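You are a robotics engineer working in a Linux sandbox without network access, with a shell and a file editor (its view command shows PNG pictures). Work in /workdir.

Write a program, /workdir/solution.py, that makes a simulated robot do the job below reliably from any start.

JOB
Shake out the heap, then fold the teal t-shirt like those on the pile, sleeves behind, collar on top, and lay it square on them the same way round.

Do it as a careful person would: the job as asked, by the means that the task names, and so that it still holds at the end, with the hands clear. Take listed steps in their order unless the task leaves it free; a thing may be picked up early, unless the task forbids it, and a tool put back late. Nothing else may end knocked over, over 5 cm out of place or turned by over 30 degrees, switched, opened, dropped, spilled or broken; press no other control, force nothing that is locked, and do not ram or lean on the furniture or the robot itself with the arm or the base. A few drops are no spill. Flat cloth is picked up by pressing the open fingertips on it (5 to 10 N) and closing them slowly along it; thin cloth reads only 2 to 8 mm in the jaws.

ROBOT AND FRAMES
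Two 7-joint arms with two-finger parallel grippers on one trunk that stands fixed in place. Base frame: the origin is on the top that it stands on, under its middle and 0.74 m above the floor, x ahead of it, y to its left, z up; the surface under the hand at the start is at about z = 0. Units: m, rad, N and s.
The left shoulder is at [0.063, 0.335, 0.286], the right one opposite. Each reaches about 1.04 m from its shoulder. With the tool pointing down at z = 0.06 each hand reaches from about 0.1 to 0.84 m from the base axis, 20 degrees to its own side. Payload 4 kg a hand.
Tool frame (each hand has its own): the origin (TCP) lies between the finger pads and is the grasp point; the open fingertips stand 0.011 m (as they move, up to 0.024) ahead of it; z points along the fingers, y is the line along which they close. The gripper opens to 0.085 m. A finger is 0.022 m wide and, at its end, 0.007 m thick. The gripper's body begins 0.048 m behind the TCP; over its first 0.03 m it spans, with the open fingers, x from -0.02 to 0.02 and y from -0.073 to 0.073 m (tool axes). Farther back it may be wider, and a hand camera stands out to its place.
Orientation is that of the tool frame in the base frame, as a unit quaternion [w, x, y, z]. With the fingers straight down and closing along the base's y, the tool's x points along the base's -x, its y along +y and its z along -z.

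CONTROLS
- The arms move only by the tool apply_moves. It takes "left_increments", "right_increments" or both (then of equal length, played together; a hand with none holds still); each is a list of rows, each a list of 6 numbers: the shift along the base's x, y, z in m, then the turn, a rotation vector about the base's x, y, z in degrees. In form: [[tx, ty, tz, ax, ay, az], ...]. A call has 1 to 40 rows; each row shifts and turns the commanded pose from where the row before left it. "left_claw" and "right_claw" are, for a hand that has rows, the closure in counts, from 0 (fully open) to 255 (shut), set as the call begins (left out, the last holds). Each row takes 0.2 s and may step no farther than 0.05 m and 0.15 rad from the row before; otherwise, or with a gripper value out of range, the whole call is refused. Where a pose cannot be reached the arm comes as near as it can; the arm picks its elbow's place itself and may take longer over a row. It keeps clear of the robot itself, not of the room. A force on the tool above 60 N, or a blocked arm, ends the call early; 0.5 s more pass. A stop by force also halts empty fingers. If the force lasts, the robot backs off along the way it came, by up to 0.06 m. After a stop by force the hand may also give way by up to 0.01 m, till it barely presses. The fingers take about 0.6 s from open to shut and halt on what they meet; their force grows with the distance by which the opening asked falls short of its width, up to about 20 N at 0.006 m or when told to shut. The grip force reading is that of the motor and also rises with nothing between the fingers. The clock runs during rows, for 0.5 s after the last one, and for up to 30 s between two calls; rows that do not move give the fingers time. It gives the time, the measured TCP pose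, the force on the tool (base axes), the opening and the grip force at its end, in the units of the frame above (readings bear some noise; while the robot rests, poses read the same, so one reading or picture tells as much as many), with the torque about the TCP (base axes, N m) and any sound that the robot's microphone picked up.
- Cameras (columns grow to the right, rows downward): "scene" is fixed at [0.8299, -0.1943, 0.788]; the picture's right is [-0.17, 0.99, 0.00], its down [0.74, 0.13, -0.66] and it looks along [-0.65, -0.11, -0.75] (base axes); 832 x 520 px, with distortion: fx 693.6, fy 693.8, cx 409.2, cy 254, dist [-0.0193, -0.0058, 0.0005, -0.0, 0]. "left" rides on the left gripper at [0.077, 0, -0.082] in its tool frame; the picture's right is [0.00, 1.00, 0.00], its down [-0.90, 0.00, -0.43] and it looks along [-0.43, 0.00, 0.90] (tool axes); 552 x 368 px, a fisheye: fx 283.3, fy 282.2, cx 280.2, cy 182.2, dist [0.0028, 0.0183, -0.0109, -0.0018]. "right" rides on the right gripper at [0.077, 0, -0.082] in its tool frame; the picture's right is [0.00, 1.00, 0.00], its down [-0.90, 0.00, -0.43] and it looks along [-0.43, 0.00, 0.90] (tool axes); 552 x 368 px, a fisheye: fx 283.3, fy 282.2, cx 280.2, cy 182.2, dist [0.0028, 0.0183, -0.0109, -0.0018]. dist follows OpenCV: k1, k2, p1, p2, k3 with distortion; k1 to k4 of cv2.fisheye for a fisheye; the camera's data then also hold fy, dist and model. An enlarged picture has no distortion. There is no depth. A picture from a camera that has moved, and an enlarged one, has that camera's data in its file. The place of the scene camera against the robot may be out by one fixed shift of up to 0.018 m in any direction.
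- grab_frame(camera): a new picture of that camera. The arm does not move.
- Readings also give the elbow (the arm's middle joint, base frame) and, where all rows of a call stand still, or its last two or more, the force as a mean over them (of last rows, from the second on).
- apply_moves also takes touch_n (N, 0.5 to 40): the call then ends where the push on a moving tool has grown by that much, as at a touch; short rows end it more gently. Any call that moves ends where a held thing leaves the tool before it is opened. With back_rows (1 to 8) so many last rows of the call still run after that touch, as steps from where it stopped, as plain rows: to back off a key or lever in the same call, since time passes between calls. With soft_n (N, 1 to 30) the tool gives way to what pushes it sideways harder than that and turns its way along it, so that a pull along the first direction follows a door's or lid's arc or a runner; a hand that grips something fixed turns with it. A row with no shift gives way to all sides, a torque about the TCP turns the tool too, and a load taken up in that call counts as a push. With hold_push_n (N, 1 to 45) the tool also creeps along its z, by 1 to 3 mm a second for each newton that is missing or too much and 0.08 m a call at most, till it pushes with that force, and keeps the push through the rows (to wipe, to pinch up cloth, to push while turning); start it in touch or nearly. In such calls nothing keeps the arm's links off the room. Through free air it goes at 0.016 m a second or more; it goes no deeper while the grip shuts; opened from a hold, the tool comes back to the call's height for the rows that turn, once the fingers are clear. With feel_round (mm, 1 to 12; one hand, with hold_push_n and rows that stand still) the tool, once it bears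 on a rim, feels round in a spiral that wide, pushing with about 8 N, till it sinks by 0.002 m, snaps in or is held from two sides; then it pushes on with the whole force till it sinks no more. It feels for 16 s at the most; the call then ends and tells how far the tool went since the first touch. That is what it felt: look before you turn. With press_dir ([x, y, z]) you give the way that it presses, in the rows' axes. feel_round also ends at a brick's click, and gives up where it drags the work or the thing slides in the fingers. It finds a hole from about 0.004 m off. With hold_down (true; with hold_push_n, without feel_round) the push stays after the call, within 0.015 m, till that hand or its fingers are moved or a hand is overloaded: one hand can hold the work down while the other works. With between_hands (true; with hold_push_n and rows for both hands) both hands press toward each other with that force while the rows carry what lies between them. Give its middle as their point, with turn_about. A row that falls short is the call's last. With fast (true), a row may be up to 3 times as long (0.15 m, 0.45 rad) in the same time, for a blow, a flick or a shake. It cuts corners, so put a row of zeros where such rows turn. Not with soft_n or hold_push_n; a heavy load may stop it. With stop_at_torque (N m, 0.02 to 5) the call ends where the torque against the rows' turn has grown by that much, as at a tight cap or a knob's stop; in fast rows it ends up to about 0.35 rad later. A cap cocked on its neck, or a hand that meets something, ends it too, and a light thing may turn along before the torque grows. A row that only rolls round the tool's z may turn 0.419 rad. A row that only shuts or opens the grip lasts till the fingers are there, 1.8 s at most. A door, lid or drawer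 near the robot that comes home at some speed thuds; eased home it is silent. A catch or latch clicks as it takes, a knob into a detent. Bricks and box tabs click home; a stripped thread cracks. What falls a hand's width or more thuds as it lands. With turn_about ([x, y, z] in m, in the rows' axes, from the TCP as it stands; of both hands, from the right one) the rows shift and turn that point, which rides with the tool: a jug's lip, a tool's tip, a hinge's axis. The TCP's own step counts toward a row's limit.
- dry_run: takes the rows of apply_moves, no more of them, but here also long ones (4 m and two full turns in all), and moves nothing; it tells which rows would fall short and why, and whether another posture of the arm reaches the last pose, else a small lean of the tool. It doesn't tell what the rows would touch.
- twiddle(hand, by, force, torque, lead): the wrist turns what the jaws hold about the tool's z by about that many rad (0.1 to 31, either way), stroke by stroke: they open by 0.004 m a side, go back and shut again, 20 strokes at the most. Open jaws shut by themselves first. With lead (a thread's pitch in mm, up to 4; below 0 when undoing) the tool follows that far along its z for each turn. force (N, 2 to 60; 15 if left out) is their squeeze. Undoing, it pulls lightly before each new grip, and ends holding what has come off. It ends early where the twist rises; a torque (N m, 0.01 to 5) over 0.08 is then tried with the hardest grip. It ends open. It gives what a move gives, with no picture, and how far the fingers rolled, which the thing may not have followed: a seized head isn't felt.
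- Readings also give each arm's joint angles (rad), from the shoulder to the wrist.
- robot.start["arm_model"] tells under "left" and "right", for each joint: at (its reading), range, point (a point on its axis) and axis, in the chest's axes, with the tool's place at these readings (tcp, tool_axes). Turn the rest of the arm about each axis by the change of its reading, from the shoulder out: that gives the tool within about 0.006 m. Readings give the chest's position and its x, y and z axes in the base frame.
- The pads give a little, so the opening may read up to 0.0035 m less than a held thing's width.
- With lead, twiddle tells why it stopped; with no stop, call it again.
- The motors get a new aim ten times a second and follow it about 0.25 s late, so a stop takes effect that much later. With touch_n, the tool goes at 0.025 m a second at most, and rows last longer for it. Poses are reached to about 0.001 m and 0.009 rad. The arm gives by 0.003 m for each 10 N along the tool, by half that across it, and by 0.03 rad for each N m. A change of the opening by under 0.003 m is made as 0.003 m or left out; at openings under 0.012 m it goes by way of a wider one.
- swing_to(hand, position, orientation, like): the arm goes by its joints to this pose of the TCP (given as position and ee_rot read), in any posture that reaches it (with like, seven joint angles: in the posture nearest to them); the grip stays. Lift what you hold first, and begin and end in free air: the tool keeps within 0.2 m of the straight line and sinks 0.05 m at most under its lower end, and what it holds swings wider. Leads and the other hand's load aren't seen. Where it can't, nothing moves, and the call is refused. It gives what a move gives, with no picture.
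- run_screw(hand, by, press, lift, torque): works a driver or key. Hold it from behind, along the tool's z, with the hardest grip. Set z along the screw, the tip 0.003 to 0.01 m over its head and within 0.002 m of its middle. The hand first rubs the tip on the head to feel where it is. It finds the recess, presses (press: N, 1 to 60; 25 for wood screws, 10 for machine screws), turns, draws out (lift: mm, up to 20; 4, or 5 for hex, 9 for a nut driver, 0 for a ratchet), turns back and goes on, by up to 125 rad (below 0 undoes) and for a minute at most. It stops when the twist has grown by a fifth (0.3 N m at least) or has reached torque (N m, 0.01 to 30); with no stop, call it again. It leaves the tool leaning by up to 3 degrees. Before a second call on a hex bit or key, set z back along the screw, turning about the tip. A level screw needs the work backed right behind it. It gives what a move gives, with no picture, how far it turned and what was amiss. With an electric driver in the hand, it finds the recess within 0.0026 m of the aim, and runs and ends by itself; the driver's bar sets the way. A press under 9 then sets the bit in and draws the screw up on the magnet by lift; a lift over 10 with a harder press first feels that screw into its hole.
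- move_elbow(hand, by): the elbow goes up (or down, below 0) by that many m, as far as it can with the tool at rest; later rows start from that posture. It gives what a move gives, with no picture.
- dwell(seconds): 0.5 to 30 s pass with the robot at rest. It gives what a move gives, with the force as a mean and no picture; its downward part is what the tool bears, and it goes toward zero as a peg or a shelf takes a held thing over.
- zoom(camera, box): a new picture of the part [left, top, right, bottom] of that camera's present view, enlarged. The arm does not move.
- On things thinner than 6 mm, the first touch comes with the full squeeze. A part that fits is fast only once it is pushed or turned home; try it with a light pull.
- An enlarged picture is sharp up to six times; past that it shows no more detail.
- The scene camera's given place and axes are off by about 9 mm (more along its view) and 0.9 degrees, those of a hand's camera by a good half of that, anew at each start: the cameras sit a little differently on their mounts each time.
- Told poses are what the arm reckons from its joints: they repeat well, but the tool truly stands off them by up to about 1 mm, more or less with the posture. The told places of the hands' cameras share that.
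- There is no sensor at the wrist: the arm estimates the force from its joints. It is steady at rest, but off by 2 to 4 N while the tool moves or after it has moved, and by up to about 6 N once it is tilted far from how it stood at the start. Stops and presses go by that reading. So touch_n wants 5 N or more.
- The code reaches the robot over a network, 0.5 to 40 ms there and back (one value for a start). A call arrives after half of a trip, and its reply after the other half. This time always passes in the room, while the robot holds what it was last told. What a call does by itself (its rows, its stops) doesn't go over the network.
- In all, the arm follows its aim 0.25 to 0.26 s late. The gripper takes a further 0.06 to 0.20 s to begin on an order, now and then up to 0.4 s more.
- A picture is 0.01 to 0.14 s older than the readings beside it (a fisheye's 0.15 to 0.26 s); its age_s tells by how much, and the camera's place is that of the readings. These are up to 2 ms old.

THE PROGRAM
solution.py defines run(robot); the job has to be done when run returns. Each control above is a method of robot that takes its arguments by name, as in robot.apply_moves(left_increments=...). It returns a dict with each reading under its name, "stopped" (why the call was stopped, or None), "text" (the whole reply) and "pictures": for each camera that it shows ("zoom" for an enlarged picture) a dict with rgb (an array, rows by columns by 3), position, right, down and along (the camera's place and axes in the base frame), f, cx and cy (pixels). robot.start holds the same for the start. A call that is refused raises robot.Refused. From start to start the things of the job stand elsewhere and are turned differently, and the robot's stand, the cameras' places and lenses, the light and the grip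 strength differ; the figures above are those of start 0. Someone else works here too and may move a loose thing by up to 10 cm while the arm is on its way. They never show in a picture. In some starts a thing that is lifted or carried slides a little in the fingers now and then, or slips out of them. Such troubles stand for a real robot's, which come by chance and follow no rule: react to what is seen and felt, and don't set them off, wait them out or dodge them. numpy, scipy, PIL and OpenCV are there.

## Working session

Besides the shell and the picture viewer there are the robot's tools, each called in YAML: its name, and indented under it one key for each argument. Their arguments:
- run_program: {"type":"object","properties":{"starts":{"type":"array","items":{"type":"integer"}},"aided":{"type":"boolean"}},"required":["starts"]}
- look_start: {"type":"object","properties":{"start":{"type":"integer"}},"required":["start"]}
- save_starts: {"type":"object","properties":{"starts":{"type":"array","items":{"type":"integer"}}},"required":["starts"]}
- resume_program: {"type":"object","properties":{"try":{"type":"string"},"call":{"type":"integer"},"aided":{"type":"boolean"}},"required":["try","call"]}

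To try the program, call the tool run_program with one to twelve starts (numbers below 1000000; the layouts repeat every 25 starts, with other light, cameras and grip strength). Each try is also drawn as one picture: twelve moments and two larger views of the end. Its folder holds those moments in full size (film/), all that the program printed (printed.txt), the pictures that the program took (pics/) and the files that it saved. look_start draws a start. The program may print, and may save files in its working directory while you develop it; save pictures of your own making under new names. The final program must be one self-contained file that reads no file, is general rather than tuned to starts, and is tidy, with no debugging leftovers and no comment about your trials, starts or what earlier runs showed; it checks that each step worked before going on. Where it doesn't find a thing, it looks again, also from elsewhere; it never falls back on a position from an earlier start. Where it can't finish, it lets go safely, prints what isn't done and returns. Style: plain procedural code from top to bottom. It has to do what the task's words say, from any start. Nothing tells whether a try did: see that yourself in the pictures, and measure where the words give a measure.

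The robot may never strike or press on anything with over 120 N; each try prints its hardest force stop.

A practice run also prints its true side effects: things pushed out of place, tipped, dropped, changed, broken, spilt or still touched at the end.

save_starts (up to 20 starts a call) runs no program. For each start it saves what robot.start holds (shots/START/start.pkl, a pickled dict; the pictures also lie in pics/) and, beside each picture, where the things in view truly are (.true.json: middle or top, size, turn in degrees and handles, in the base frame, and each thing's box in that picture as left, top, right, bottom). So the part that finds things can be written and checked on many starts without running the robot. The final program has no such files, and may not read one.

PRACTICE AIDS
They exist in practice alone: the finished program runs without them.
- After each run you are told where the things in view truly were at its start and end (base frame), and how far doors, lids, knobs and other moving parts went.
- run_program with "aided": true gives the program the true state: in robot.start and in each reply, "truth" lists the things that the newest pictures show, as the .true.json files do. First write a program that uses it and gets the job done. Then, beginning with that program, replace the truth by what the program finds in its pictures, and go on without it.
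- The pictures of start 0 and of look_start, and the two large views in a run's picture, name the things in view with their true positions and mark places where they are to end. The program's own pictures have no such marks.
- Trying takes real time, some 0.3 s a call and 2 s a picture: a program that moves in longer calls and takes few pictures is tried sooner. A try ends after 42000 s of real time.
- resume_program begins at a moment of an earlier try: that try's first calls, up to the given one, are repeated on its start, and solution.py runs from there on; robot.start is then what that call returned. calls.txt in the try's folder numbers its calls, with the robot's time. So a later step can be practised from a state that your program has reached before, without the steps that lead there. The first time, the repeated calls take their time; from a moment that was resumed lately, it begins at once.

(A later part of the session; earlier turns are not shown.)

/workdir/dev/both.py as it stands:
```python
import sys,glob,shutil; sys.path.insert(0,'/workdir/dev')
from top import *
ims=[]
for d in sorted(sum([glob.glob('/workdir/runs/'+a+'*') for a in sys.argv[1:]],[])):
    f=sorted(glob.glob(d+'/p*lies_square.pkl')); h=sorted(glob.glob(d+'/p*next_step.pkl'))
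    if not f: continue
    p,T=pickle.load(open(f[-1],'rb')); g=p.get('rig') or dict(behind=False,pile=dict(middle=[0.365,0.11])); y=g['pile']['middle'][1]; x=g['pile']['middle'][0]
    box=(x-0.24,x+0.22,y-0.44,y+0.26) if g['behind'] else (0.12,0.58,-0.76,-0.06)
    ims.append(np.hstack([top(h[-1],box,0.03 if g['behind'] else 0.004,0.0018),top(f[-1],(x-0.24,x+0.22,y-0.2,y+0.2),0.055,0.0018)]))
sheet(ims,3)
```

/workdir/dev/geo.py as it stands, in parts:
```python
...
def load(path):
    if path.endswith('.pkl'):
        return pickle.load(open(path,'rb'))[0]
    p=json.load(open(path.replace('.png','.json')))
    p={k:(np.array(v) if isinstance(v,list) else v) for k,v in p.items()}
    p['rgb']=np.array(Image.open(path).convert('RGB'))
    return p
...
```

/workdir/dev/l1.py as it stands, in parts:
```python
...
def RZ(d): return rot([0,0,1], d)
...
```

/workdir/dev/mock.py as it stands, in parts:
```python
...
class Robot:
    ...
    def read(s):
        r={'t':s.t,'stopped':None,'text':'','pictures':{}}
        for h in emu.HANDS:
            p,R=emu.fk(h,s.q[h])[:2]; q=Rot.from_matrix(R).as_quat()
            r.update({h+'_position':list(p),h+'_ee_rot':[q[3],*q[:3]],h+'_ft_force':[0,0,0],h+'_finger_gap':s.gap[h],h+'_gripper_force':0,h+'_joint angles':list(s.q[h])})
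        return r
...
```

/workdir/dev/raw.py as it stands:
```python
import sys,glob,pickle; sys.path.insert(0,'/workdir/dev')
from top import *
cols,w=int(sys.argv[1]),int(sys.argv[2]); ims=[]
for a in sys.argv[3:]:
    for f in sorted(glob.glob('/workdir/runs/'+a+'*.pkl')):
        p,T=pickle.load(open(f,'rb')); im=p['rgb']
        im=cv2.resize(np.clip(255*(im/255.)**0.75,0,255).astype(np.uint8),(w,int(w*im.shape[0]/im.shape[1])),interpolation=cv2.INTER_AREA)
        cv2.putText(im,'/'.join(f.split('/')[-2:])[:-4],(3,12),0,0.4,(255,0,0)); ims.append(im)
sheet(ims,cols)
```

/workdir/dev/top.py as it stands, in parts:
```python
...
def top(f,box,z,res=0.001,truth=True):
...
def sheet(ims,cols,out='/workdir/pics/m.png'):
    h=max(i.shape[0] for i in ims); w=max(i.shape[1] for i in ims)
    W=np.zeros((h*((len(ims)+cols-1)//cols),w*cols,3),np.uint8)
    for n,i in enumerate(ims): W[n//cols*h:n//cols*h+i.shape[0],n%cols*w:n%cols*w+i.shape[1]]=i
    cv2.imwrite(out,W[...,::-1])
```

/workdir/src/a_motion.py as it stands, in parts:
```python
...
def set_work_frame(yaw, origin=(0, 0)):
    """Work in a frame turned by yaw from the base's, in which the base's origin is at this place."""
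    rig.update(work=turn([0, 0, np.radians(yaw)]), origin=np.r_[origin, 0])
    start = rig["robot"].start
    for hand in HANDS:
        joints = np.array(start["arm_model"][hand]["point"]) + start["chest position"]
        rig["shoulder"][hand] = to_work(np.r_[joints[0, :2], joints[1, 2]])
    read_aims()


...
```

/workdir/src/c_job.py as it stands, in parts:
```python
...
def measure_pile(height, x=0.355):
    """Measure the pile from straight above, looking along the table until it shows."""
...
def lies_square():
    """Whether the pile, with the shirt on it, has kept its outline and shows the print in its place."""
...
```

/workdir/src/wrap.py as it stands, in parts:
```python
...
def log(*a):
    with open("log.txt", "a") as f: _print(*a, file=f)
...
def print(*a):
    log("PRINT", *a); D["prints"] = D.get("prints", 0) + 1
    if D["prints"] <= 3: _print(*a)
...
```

```bash
cd /workdir/dev; cat > sw2.py <<'E'
import sys,glob,pickle,re,numpy as np
def S(f):
    p,T=pickle.load(open(f,'rb')); s=[t for t in T or [] if 'neck' in t]; a=p['rig']['aim']
    return (s[0] if s else None), np.mean([a[h][0]+0.024*a[h][1][:,2] for h in a],0)
mm=lambda v:' '.join('%d'%round(1000*x) for x in np.ravel(v))
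for d in sorted(glob.glob('/workdir/runs/'+sys.argv[1]+'*')):
    L=open(d+'/log.txt').read(); o=d[-3:]+' '+str(list(eval(re.search(r'^P (.*)',L,re.M)[1]).values()))
    for f in sorted(glob.glob(d+'/p*scene_half[13].pkl')):
        s,t=S(f)
        if not s: continue
        h=np.array(s['own_corners'][:2]); o+=f" |hem {mm(h.mean(0)[:2]-t[:2]):8s} tw {mm(h[1,0]-h[0,0]):3s} nk {mm([s['neck'][0]-t[0],s['neck'][2]]):7s}"
    m=re.search(r'-> find_(?:half_fold|overhang) (\{.*)',L)
    if m: r=eval(m[1]); o+=' |len %d skew %.3f'%(1000*r['length'],r['skew'])
    for f in sorted(glob.glob(d+'/p*scene_c?t??a.pkl'),key=lambda f:f[-8:]):
        s,t=S(f); o+=' '+f[-8:-5]+':'+mm(s['neck'][1]-t[1])
    print(o,'FAILS' if 'PRINT A' in L else '')
E
python sw2.py 027; python both.py 027
```

```text
825 [(0.01, 0.01), 0.04, 20, 0.008, 0, 20, 0] |hem -49 -51  tw -27 nk 41 630  |hem -34 -21  tw 21  nk -44 43  |len 359 skew -0.001 t00:-35 t20:-43 t45:-60 
826 [(0.01, 0.005), 0.04, 20, 0.0, -25, 20, 0] |hem -73 -8   tw 8   nk 33 616  |hem -13 -7   tw 28  nk -58 28  |len 355 skew -0.002 t00:-30 t20:-39 t45:-54 
829 [(0.007, 0.007), 0.04, 35, 0.0, 0, 20, 0] |hem -80 -17  tw -8  nk 44 620  |hem -25 -3   tw 32  nk -52 39  |len 355 skew 0.037 t00:-27 t20:-48 t45:-50 
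830 [(0.01, 0.01), 0.03, 20, 0.008, 0, 20, 0] |hem -28 -42  tw 12  nk 37 623  |hem -42 -8   tw 32  nk -44 44  |len 343 skew 0.049 t00:-25 t20:-39 t45:-47 
832 [(0.01, 0.01), 0.04, 20, 0.0, -25, 20, 0] |hem 6 -19    tw 76  nk 33 639  |hem -22 9    tw 52  nk -63 36  |len 367 skew 0.064 t00:-6 t20:-23 t45:-60 
833 [(0.01, 0.005), 0.04, 35, 0.0, 0, 20, 0] |hem -51 -16  tw 17  nk 41 612  |hem -41 4    tw 19  nk -43 45  |len 341 skew 0.022 t00:-26 t20:-39 t45:-54 
834 [(0.007, 0.007), 0.04, 20, 0.008, 0, 20, 0.02] |hem -34 -33  tw -3  nk 42 639  |hem -19 6    tw 32  nk -49 34  |len 366 skew 0.057 t00:-30 t20:-30 t45:-36 
835 [(0.01, 0.01), 0.03, 20, 0.0, -25, 20, 0.02] |hem -55 -34  tw 47  nk 39 609  |hem -46 -11  tw 35  nk -61 3   |len 345 skew 0.055 t00:-32 t20:-25 t45:-26 
836 [(0.01, 0.01), 0.04, 35, 0.0, 0, 20, 0.02] |hem -55 -37  tw -1  nk 43 617  |hem -37 -17  tw 11  nk -33 46  |len 356 skew -0.012 t00:-28 t20:-51 t45:-52 
837 [(0.01, 0.005), 0.04, 20, 0.008, 0, 20, 0.02] |hem -6 -16   tw 44  nk 37 644  |hem -30 17   tw 32  nk -41 47  |len 363 skew 0.073 t00:-31 t20:-34 t45:-46 
838 [(0.007, 0.007), 0.04, 20, 0.0, -25, 20, 0.02] |hem -64 -29  tw 3   nk 38 633  |hem -35 -1   tw 23  nk -59 30  |len 351 skew 0.067 t00:-5 t20:-11 t45:-22 
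839 [(0.01, 0.01), 0.03, 35, 0.0, 0, 20, 0.02] |hem -77 -14  tw -7  nk 39 599  |hem -38 -9   tw 33  nk -58 39  |len 344 skew 0.062 t00:-14 t20:-18 t45:-30 
```

View /workdir/pics/m.png

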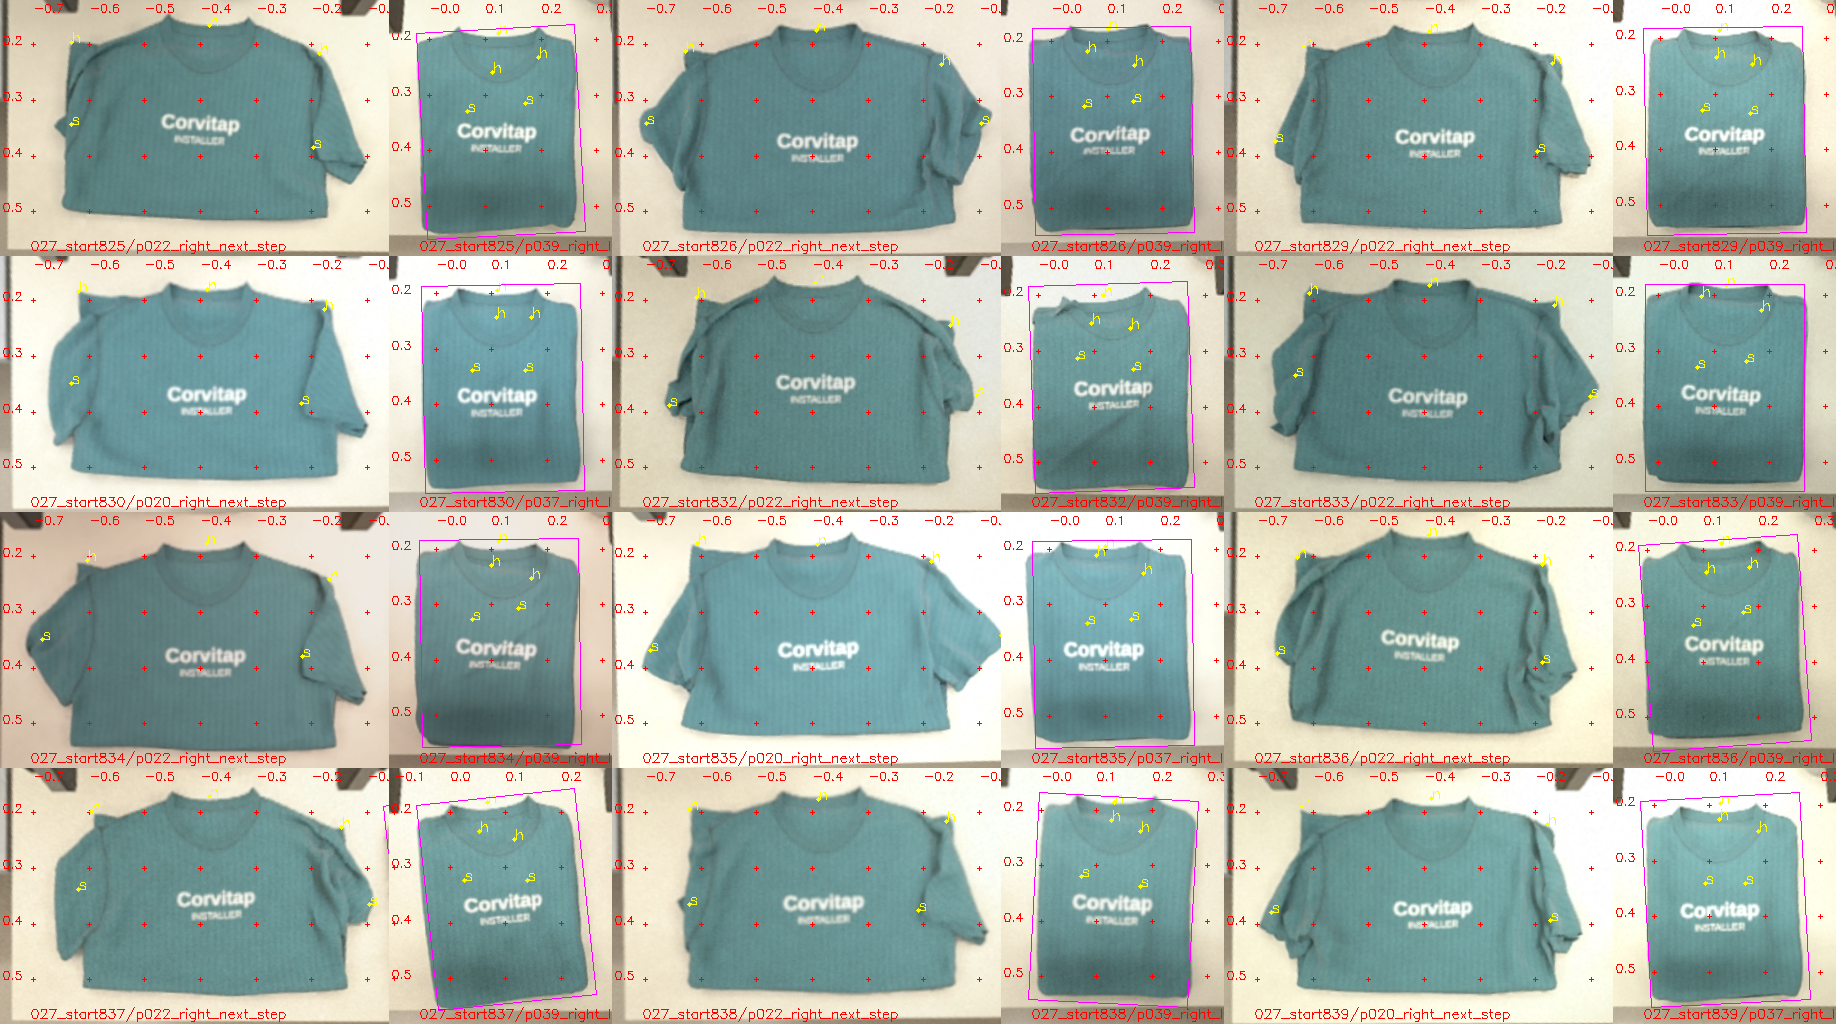

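```bash
cd /workdir/dev; cat > m8.py <<'E'
import sys,glob; sys.path.insert(0,'/workdir/dev')
from top import *
ims=[]
for t in ('00','20','45'):
  for d in sorted(glob.glob('/workdir/runs/027*')):
    f=glob.glob(d+f'/p*scene_c?t{t}c.pkl')[0]; p,T=pickle.load(open(f,'rb')); x,y=p['rig']['pile']['middle']; c=np.array([x-0.13,y-0.04,0.05]); w,h=310,150
    l=np.array([p['right'],p['down'],p['along']])@(c-p['position']); u=l[:2]/l[2]*p['f']+[p['cx'],p['cy']]; s=w/2/(0.16/l[2]*p['f'])
    im=cv2.warpAffine(np.clip(255*(p['rgb']/255.)**0.65,0,255).astype(np.uint8),np.array([[s,0,w/2-s*u[0]],[0,s,h/2-s*u[1]]]),(w,h),flags=cv2.INTER_CUBIC)
    cv2.putText(im,d[-3:]+f[-11:-5],(3,12),0,0.4,(255,0,0)); ims.append(im)
sheet(ims,6)
E
python m8.py; cp ../pics/m.png ../pics/a.png; python raw.py 8 240 "027_start825/p*pinch[15]" "027_start826/p*pinch[15]" "027_start829/p*pinch[15]" "027_start830/p*pinch[14]" "027_start832/p*pinch[15]" "027_start835/p*pinch[14]"
```

```text
(no output)
```

View /workdir/pics/a.png

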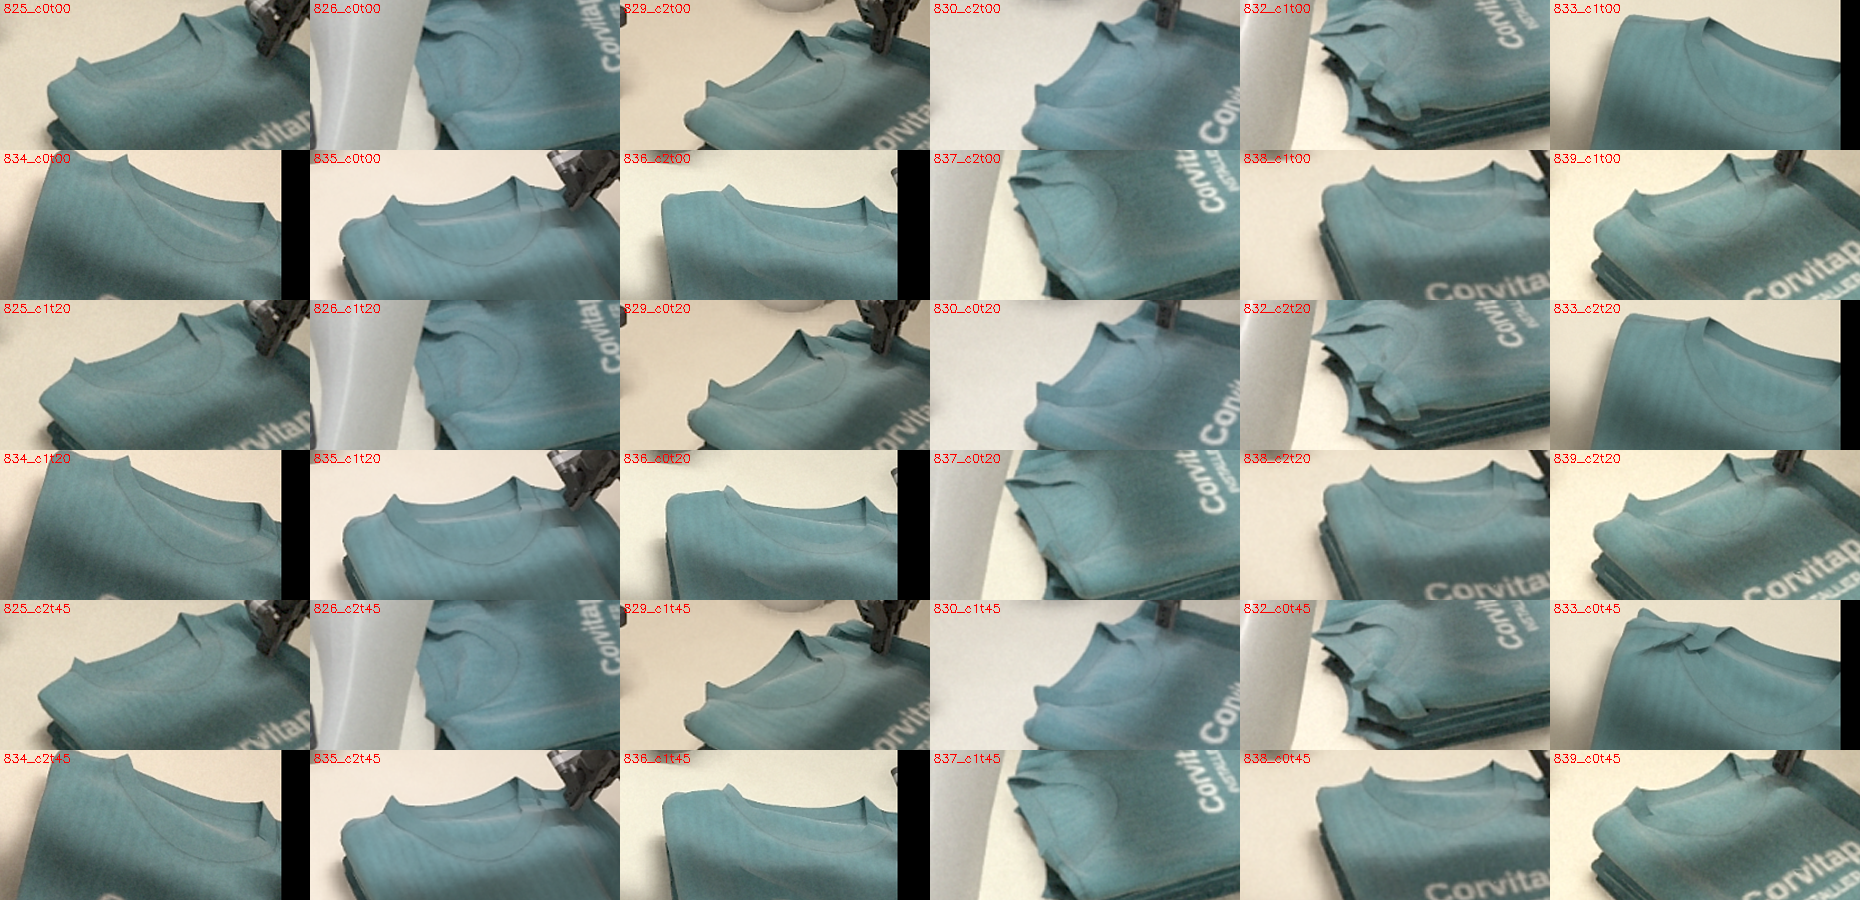

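View /workdir/pics/m.png

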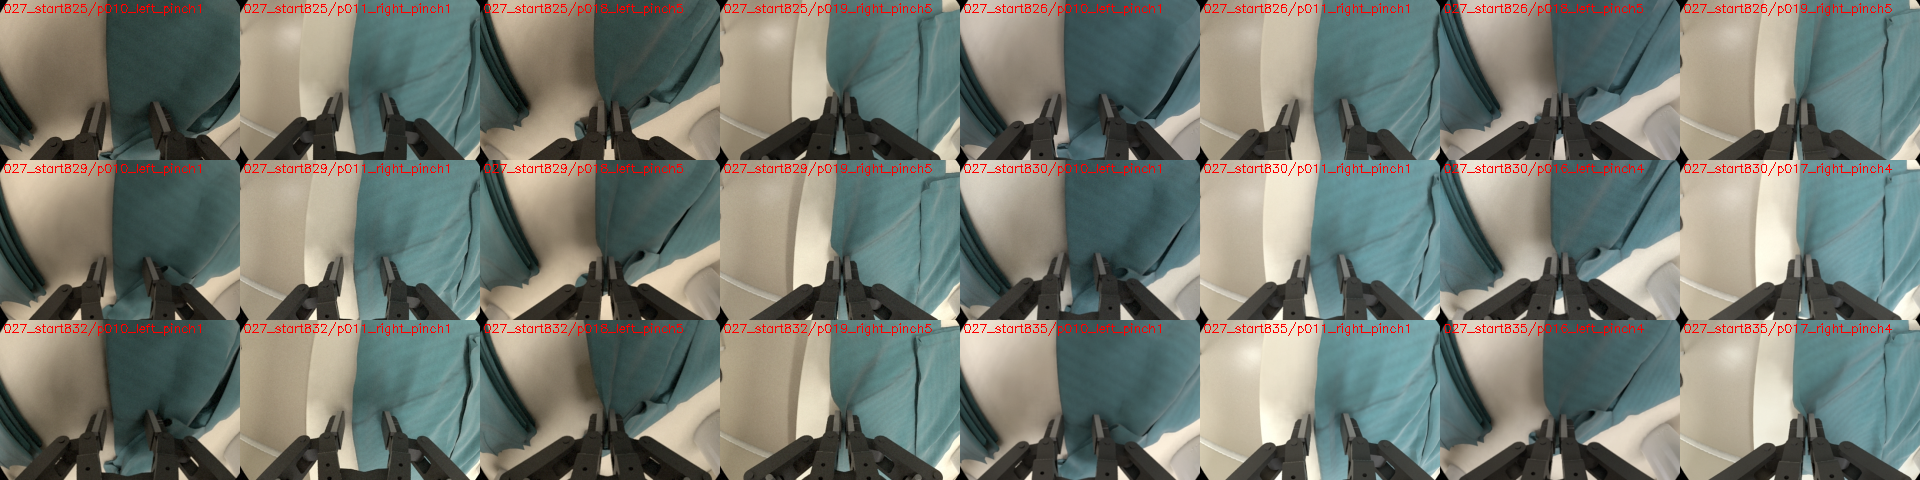

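```bash
cd /workdir/dev; cat > edges.py <<'E'
"""true outline of the final against the pile's top shirt: mm by which each edge stands out (+) or falls short (-)"""
import sys,glob,pickle,re,numpy as np
from l1 import RZ
rows=[]
for d in sorted(sum([glob.glob('/workdir/runs/'+a+'*') for a in sys.argv[1:]],[])):
    f=sorted(glob.glob(d+'/p*lies_square.pkl'))
    if not f: continue
    p,T=pickle.load(open(f[-1],'rb')); s=[t for t in T if 'neck' in t][0]
    P=max([t for t in T if 'size' in t and 'folded' in t['name']],key=lambda t:t['centre'][2])
    R=RZ(P['yaw']-90)[:2,:2]; loc=lambda q:(np.array(q)[...,:2]-P['centre'][:2])@R
    c=loc(s['corners']); L,W=max(P['size'][:2])/2,min(P['size'][:2])/2
    e=[-c[c[:,0]<0,0].mean()-L,c[c[:,0]>0,0].mean()-L,-c[c[:,1]<0,1].mean()-W,c[c[:,1]>0,1].mean()-W]
    a=c[c[:,0]>0].mean(0)-c[c[:,0]<0].mean(0); log=open(d+'/log.txt').read(); m=eval(re.findall(r'-> find_(?:half_fold|overhang) (\{.*)',log)[-1])
    rows.append(e); print(d[-12:],'collar %3d fold %3d right %3d left %3d'%tuple(1000*np.array(e)),'yaw %4.1f top %.3f neck'%(np.degrees(np.arctan2(a[1],a[0])),s['top_z']),np.round(1000*loc(s['neck'])),'half %d %.3f'%(1000*m['length'],m['skew']),re.findall(r'-> lies_square (.*)',log))
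print(np.round(1000*np.mean(rows,0)),np.round(1000*np.std(rows,0)),P['size'],{k:v for k,v in s.items() if k not in('corners','own_corners')})
E
python edges.py 025 027
```

```text
025_start751 collar -31 fold -20 right  -7 left -15 yaw -0.9 top 0.085 neck [-170.   -2.] half 359 -0.039 ['True']
025_start752 collar -36 fold -16 right -15 left  -4 yaw -1.1 top 0.082 neck [-176.   -0.] half 333 0.000 ['True']
025_start753 collar -39 fold -16 right -14 left  10 yaw -0.1 top 0.077 neck [-172.    2.] half 348 0.000 ['False']
025_start754 collar -34 fold -11 right  -4 left  -8 yaw  0.1 top 0.082 neck [-175.    1.] half 355 -0.014 ['True']Traceback (most recent call last):
  File "/workdir/dev/edges.py", line 9, in <module>
    P=max([t for t in T if 'size' in t and 'folded' in t['name']],key=lambda t:t['centre'][2])
ValueError: max() iterable argument is empty
```

```bash
cd /workdir/dev; python - <<'E'
s=open('edges.py').read()
s=s.replace("    P=max([t for t in T if","    for g in sorted(glob.glob(d+'/p*.pkl'))[::-1]:\n        if any('folded' in t['name'] and t['centre'][2]>0.02 for t in T): break\n        T=pickle.load(open(g,'rb'))[1]\n    P=max([t for t in T if")
open('edges.py','w').write(s)
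E
python edges.py 025 027; python - <<'E'
import sys,glob; sys.path.insert(0,'/workdir/dev')
from top import *
ims=[]
for s in (835,838,839,834):
    d=f'/workdir/runs/027_start{s}'; f=sorted(glob.glob(d+'/p*lies_square.pkl'))[-1]; g=sorted(glob.glob(d+'/p*measure_pile.pkl'))[-1]
    p,T=pickle.load(open(f,'rb')); x,y=p['rig']['pile']['middle']; box=(x-0.22,x+0.22,y-0.17,y+0.17)
    a=top(g,box,0.038,0.0008); b=top(f,box,0.052,0.0008); px=lambda q:(int(round((q[1]-box[2])/0.0008)),int(round((q[0]-box[0])/0.0008)))
    cv2.polylines(b,[np.array([px(q) for q in [t for t in T if 'neck' in t][0]['corners']])],True,(255,255,0)); ims+=[a,b]
sheet(ims,4)
E
```

```text
025_start751 collar -31 fold -20 right  -7 left -15 yaw -0.9 top 0.085 neck [-170.   -2.] half 359 -0.039 ['True']
025_start752 collar -36 fold -16 right -15 left  -4 yaw -1.1 top 0.082 neck [-176.   -0.] half 333 0.000 ['True']
025_start753 collar -39 fold -16 right -14 left  10 yaw -0.1 top 0.077 neck [-172.    2.] half 348 0.000 ['False']
025_start754 collar -34 fold -11 right  -4 left  -8 yaw  0.1 top 0.082 neck [-175.    1.] half 355 -0.014 ['True']
025_start756 collar -35 fold   0 right -12 left   0 yaw -1.1 top 0.083 neck [-174.   13.] half 349 0.000 ['True']
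025_start759 collar -30 fold -22 right -11 left -13 yaw -0.0 top 0.083 neck [-174.    5.] half 342 -0.056 ['True']
025_start768 collar -28 fold -15 right -14 left   0 yaw -0.8 top 0.075 neck [-181.   13.] half 344 0.000 ['True']
025_start777 collar -36 fold  -9 right -14 left  -2 yaw  0.5 top 0.082 neck [-166.   10.] half 342 0.000 ['True']
025_start781 collar -28 fold  -4 right -11 left  -2 yaw -2.7 top 0.088 neck [-182.    5.] half 371 0.000 ['False']
025_start793 collar -44 fold  -8 right -18 left -10 yaw -0.4 top 0.094 neck [-166.   10.] half 328 0.000 ['True']
027_start825 collar -25 fold -10 right   0 left -16 yaw -1.3 top 0.082 neck [-178.    5.] half 359 -0.001 ['True']
027_start826 collar -19 fold -18 right  -3 left -10 yaw -0.1 top 0.076 neck [-184.   -6.] half 355 -0.002 ['False']
027_start829 collar -26 fold -18 right -10 left  -8 yaw -0.6 top 0.078 neck [-180.   -8.] half 355 0.037 ['True']
027_start830 collar -29 fold -12 right  -5 left -12 yaw -0.4 top 0.073 neck [-177.   -7.] half 343 0.049 ['True']
027_start832 collar -30 fold  -5 right  -7 left -16 yaw -0.1 top 0.079 neck [-165.   -8.] half 367 0.064 ['True']
027_start833 collar -24 fold -21 right  -2 left  -8 yaw -1.2 top 0.074 neck [-184.    3.] half 341 0.022 ['True']
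027_start834 collar -23 fold -24 right  -5 left -10 yaw -2.1 top 0.076 neck [-183.    0.] half 366 0.057 ['True']
027_start835 collar -28 fold -19 right  -3 left -12 yaw -0.7 top 0.074 neck [-175.  -11.] half 345 0.055 ['True']
027_start836 collar -23 fold -20 right   0 left -15 yaw -2.3 top 0.077 neck [-178.    5.] half 356 -0.012 ['True']
027_start837 collar -25 fold -12 right  -1 left -22 yaw  0.4 top 0.072 neck [-178.  -16.] half 363 0.073 ['True']
027_start838 collar -31 fold -15 right -13 left  -8 yaw  0.8 top 0.077 neck [-175.   -7.] half 351 0.067 ['True']
027_start839 collar -35 fold -17 right -12 left  -8 yaw -2.1 top 0.086 neck [-174.    1.] half 344 0.062 ['True']
[-30. -15.  -9.  -9.] [6. 6. 5. 7.] [0.286, 0.372, 0.02] {'name': 'teal t-shirt', 'centre': [0.38, 0.128, 0.051], 'top_z': 0.086, 'lies_open': 0.28, 'neck': [0.196, 0.12, 0.041]}
```

View /workdir/pics/m.png

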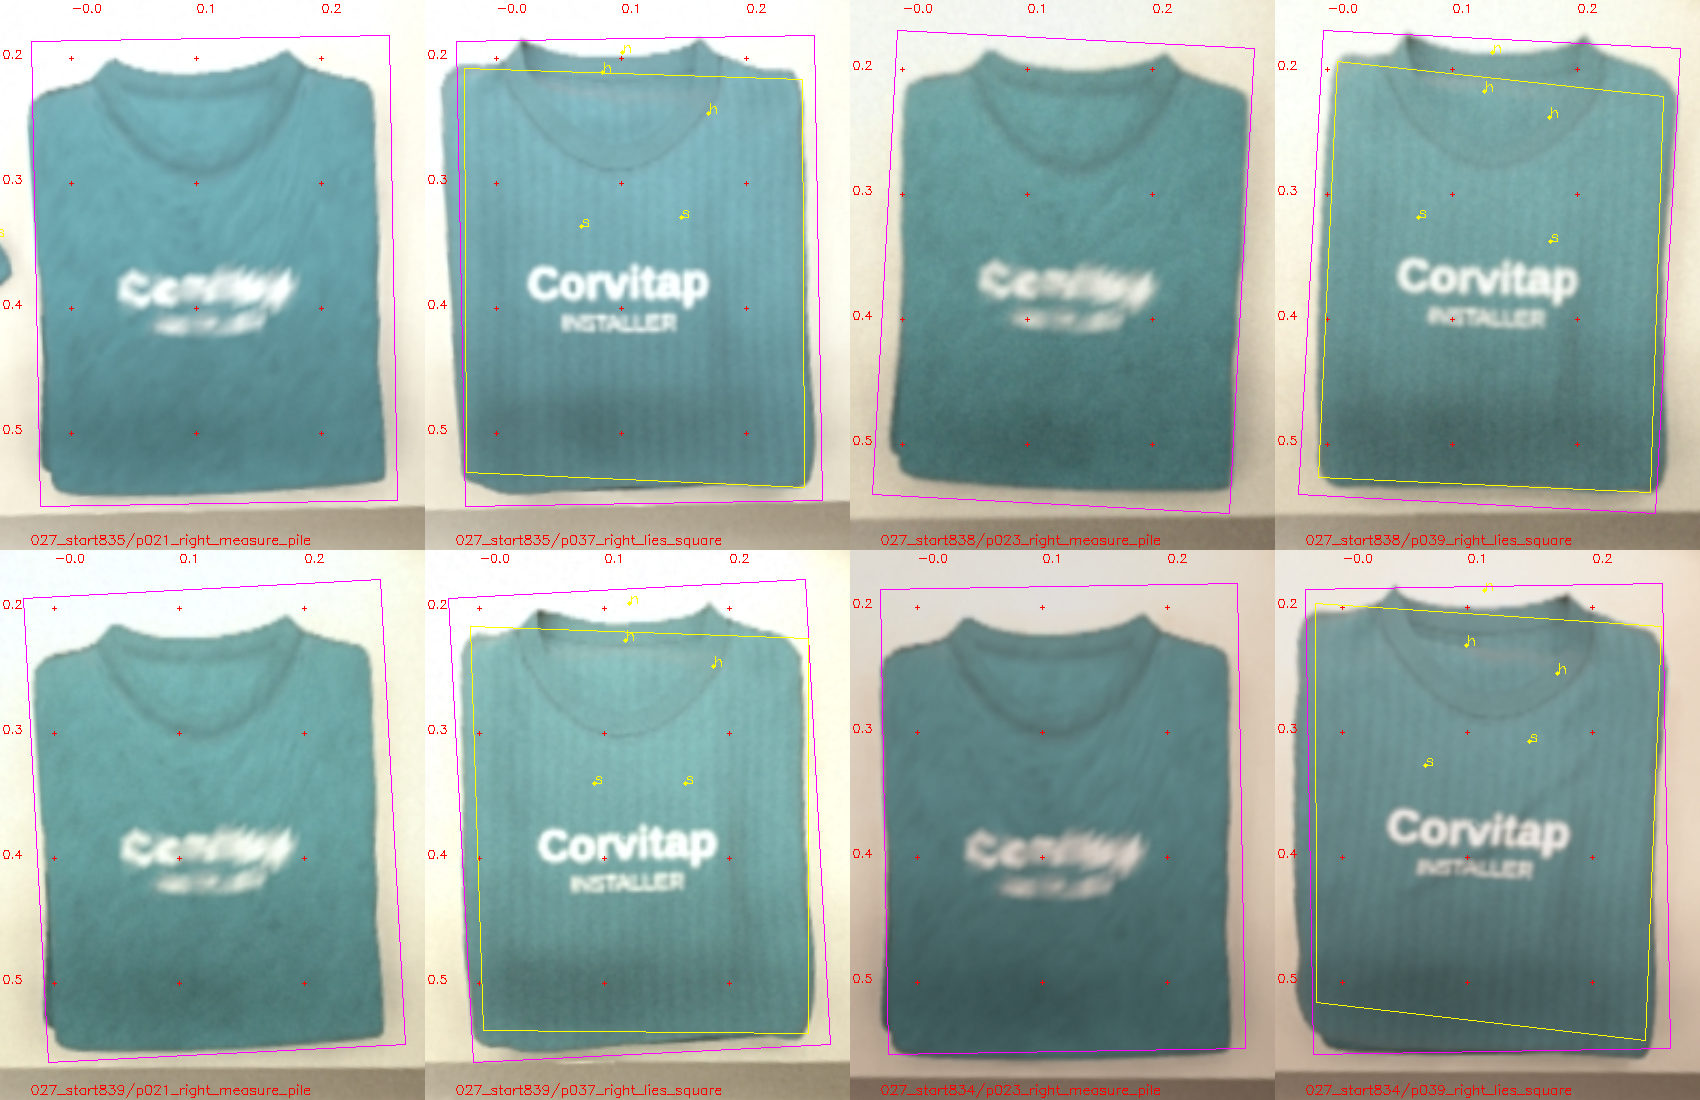

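```bash
cd /workdir/runs; python - <<'E'
import cv2,glob,numpy as np
im=cv2.imread('027_start839/film.png'); print(im.shape); print(sorted(glob.glob('027_start839/film/*'))[-4:])
ims=[]
for s in (839,835,825):
    im=cv2.imread(f'027_start{s}/film.png'); ims.append(im[int(im.shape[0]*0.6):])
cv2.imwrite('../pics/m.png',np.vstack(ims))
E
```

```text
(1000, 1280, 3)
['027_start839/film/08_181s.png', '027_start839/film/09_191s.png', '027_start839/film/10_206s.png', '027_start839/film/11_223s.png']
```

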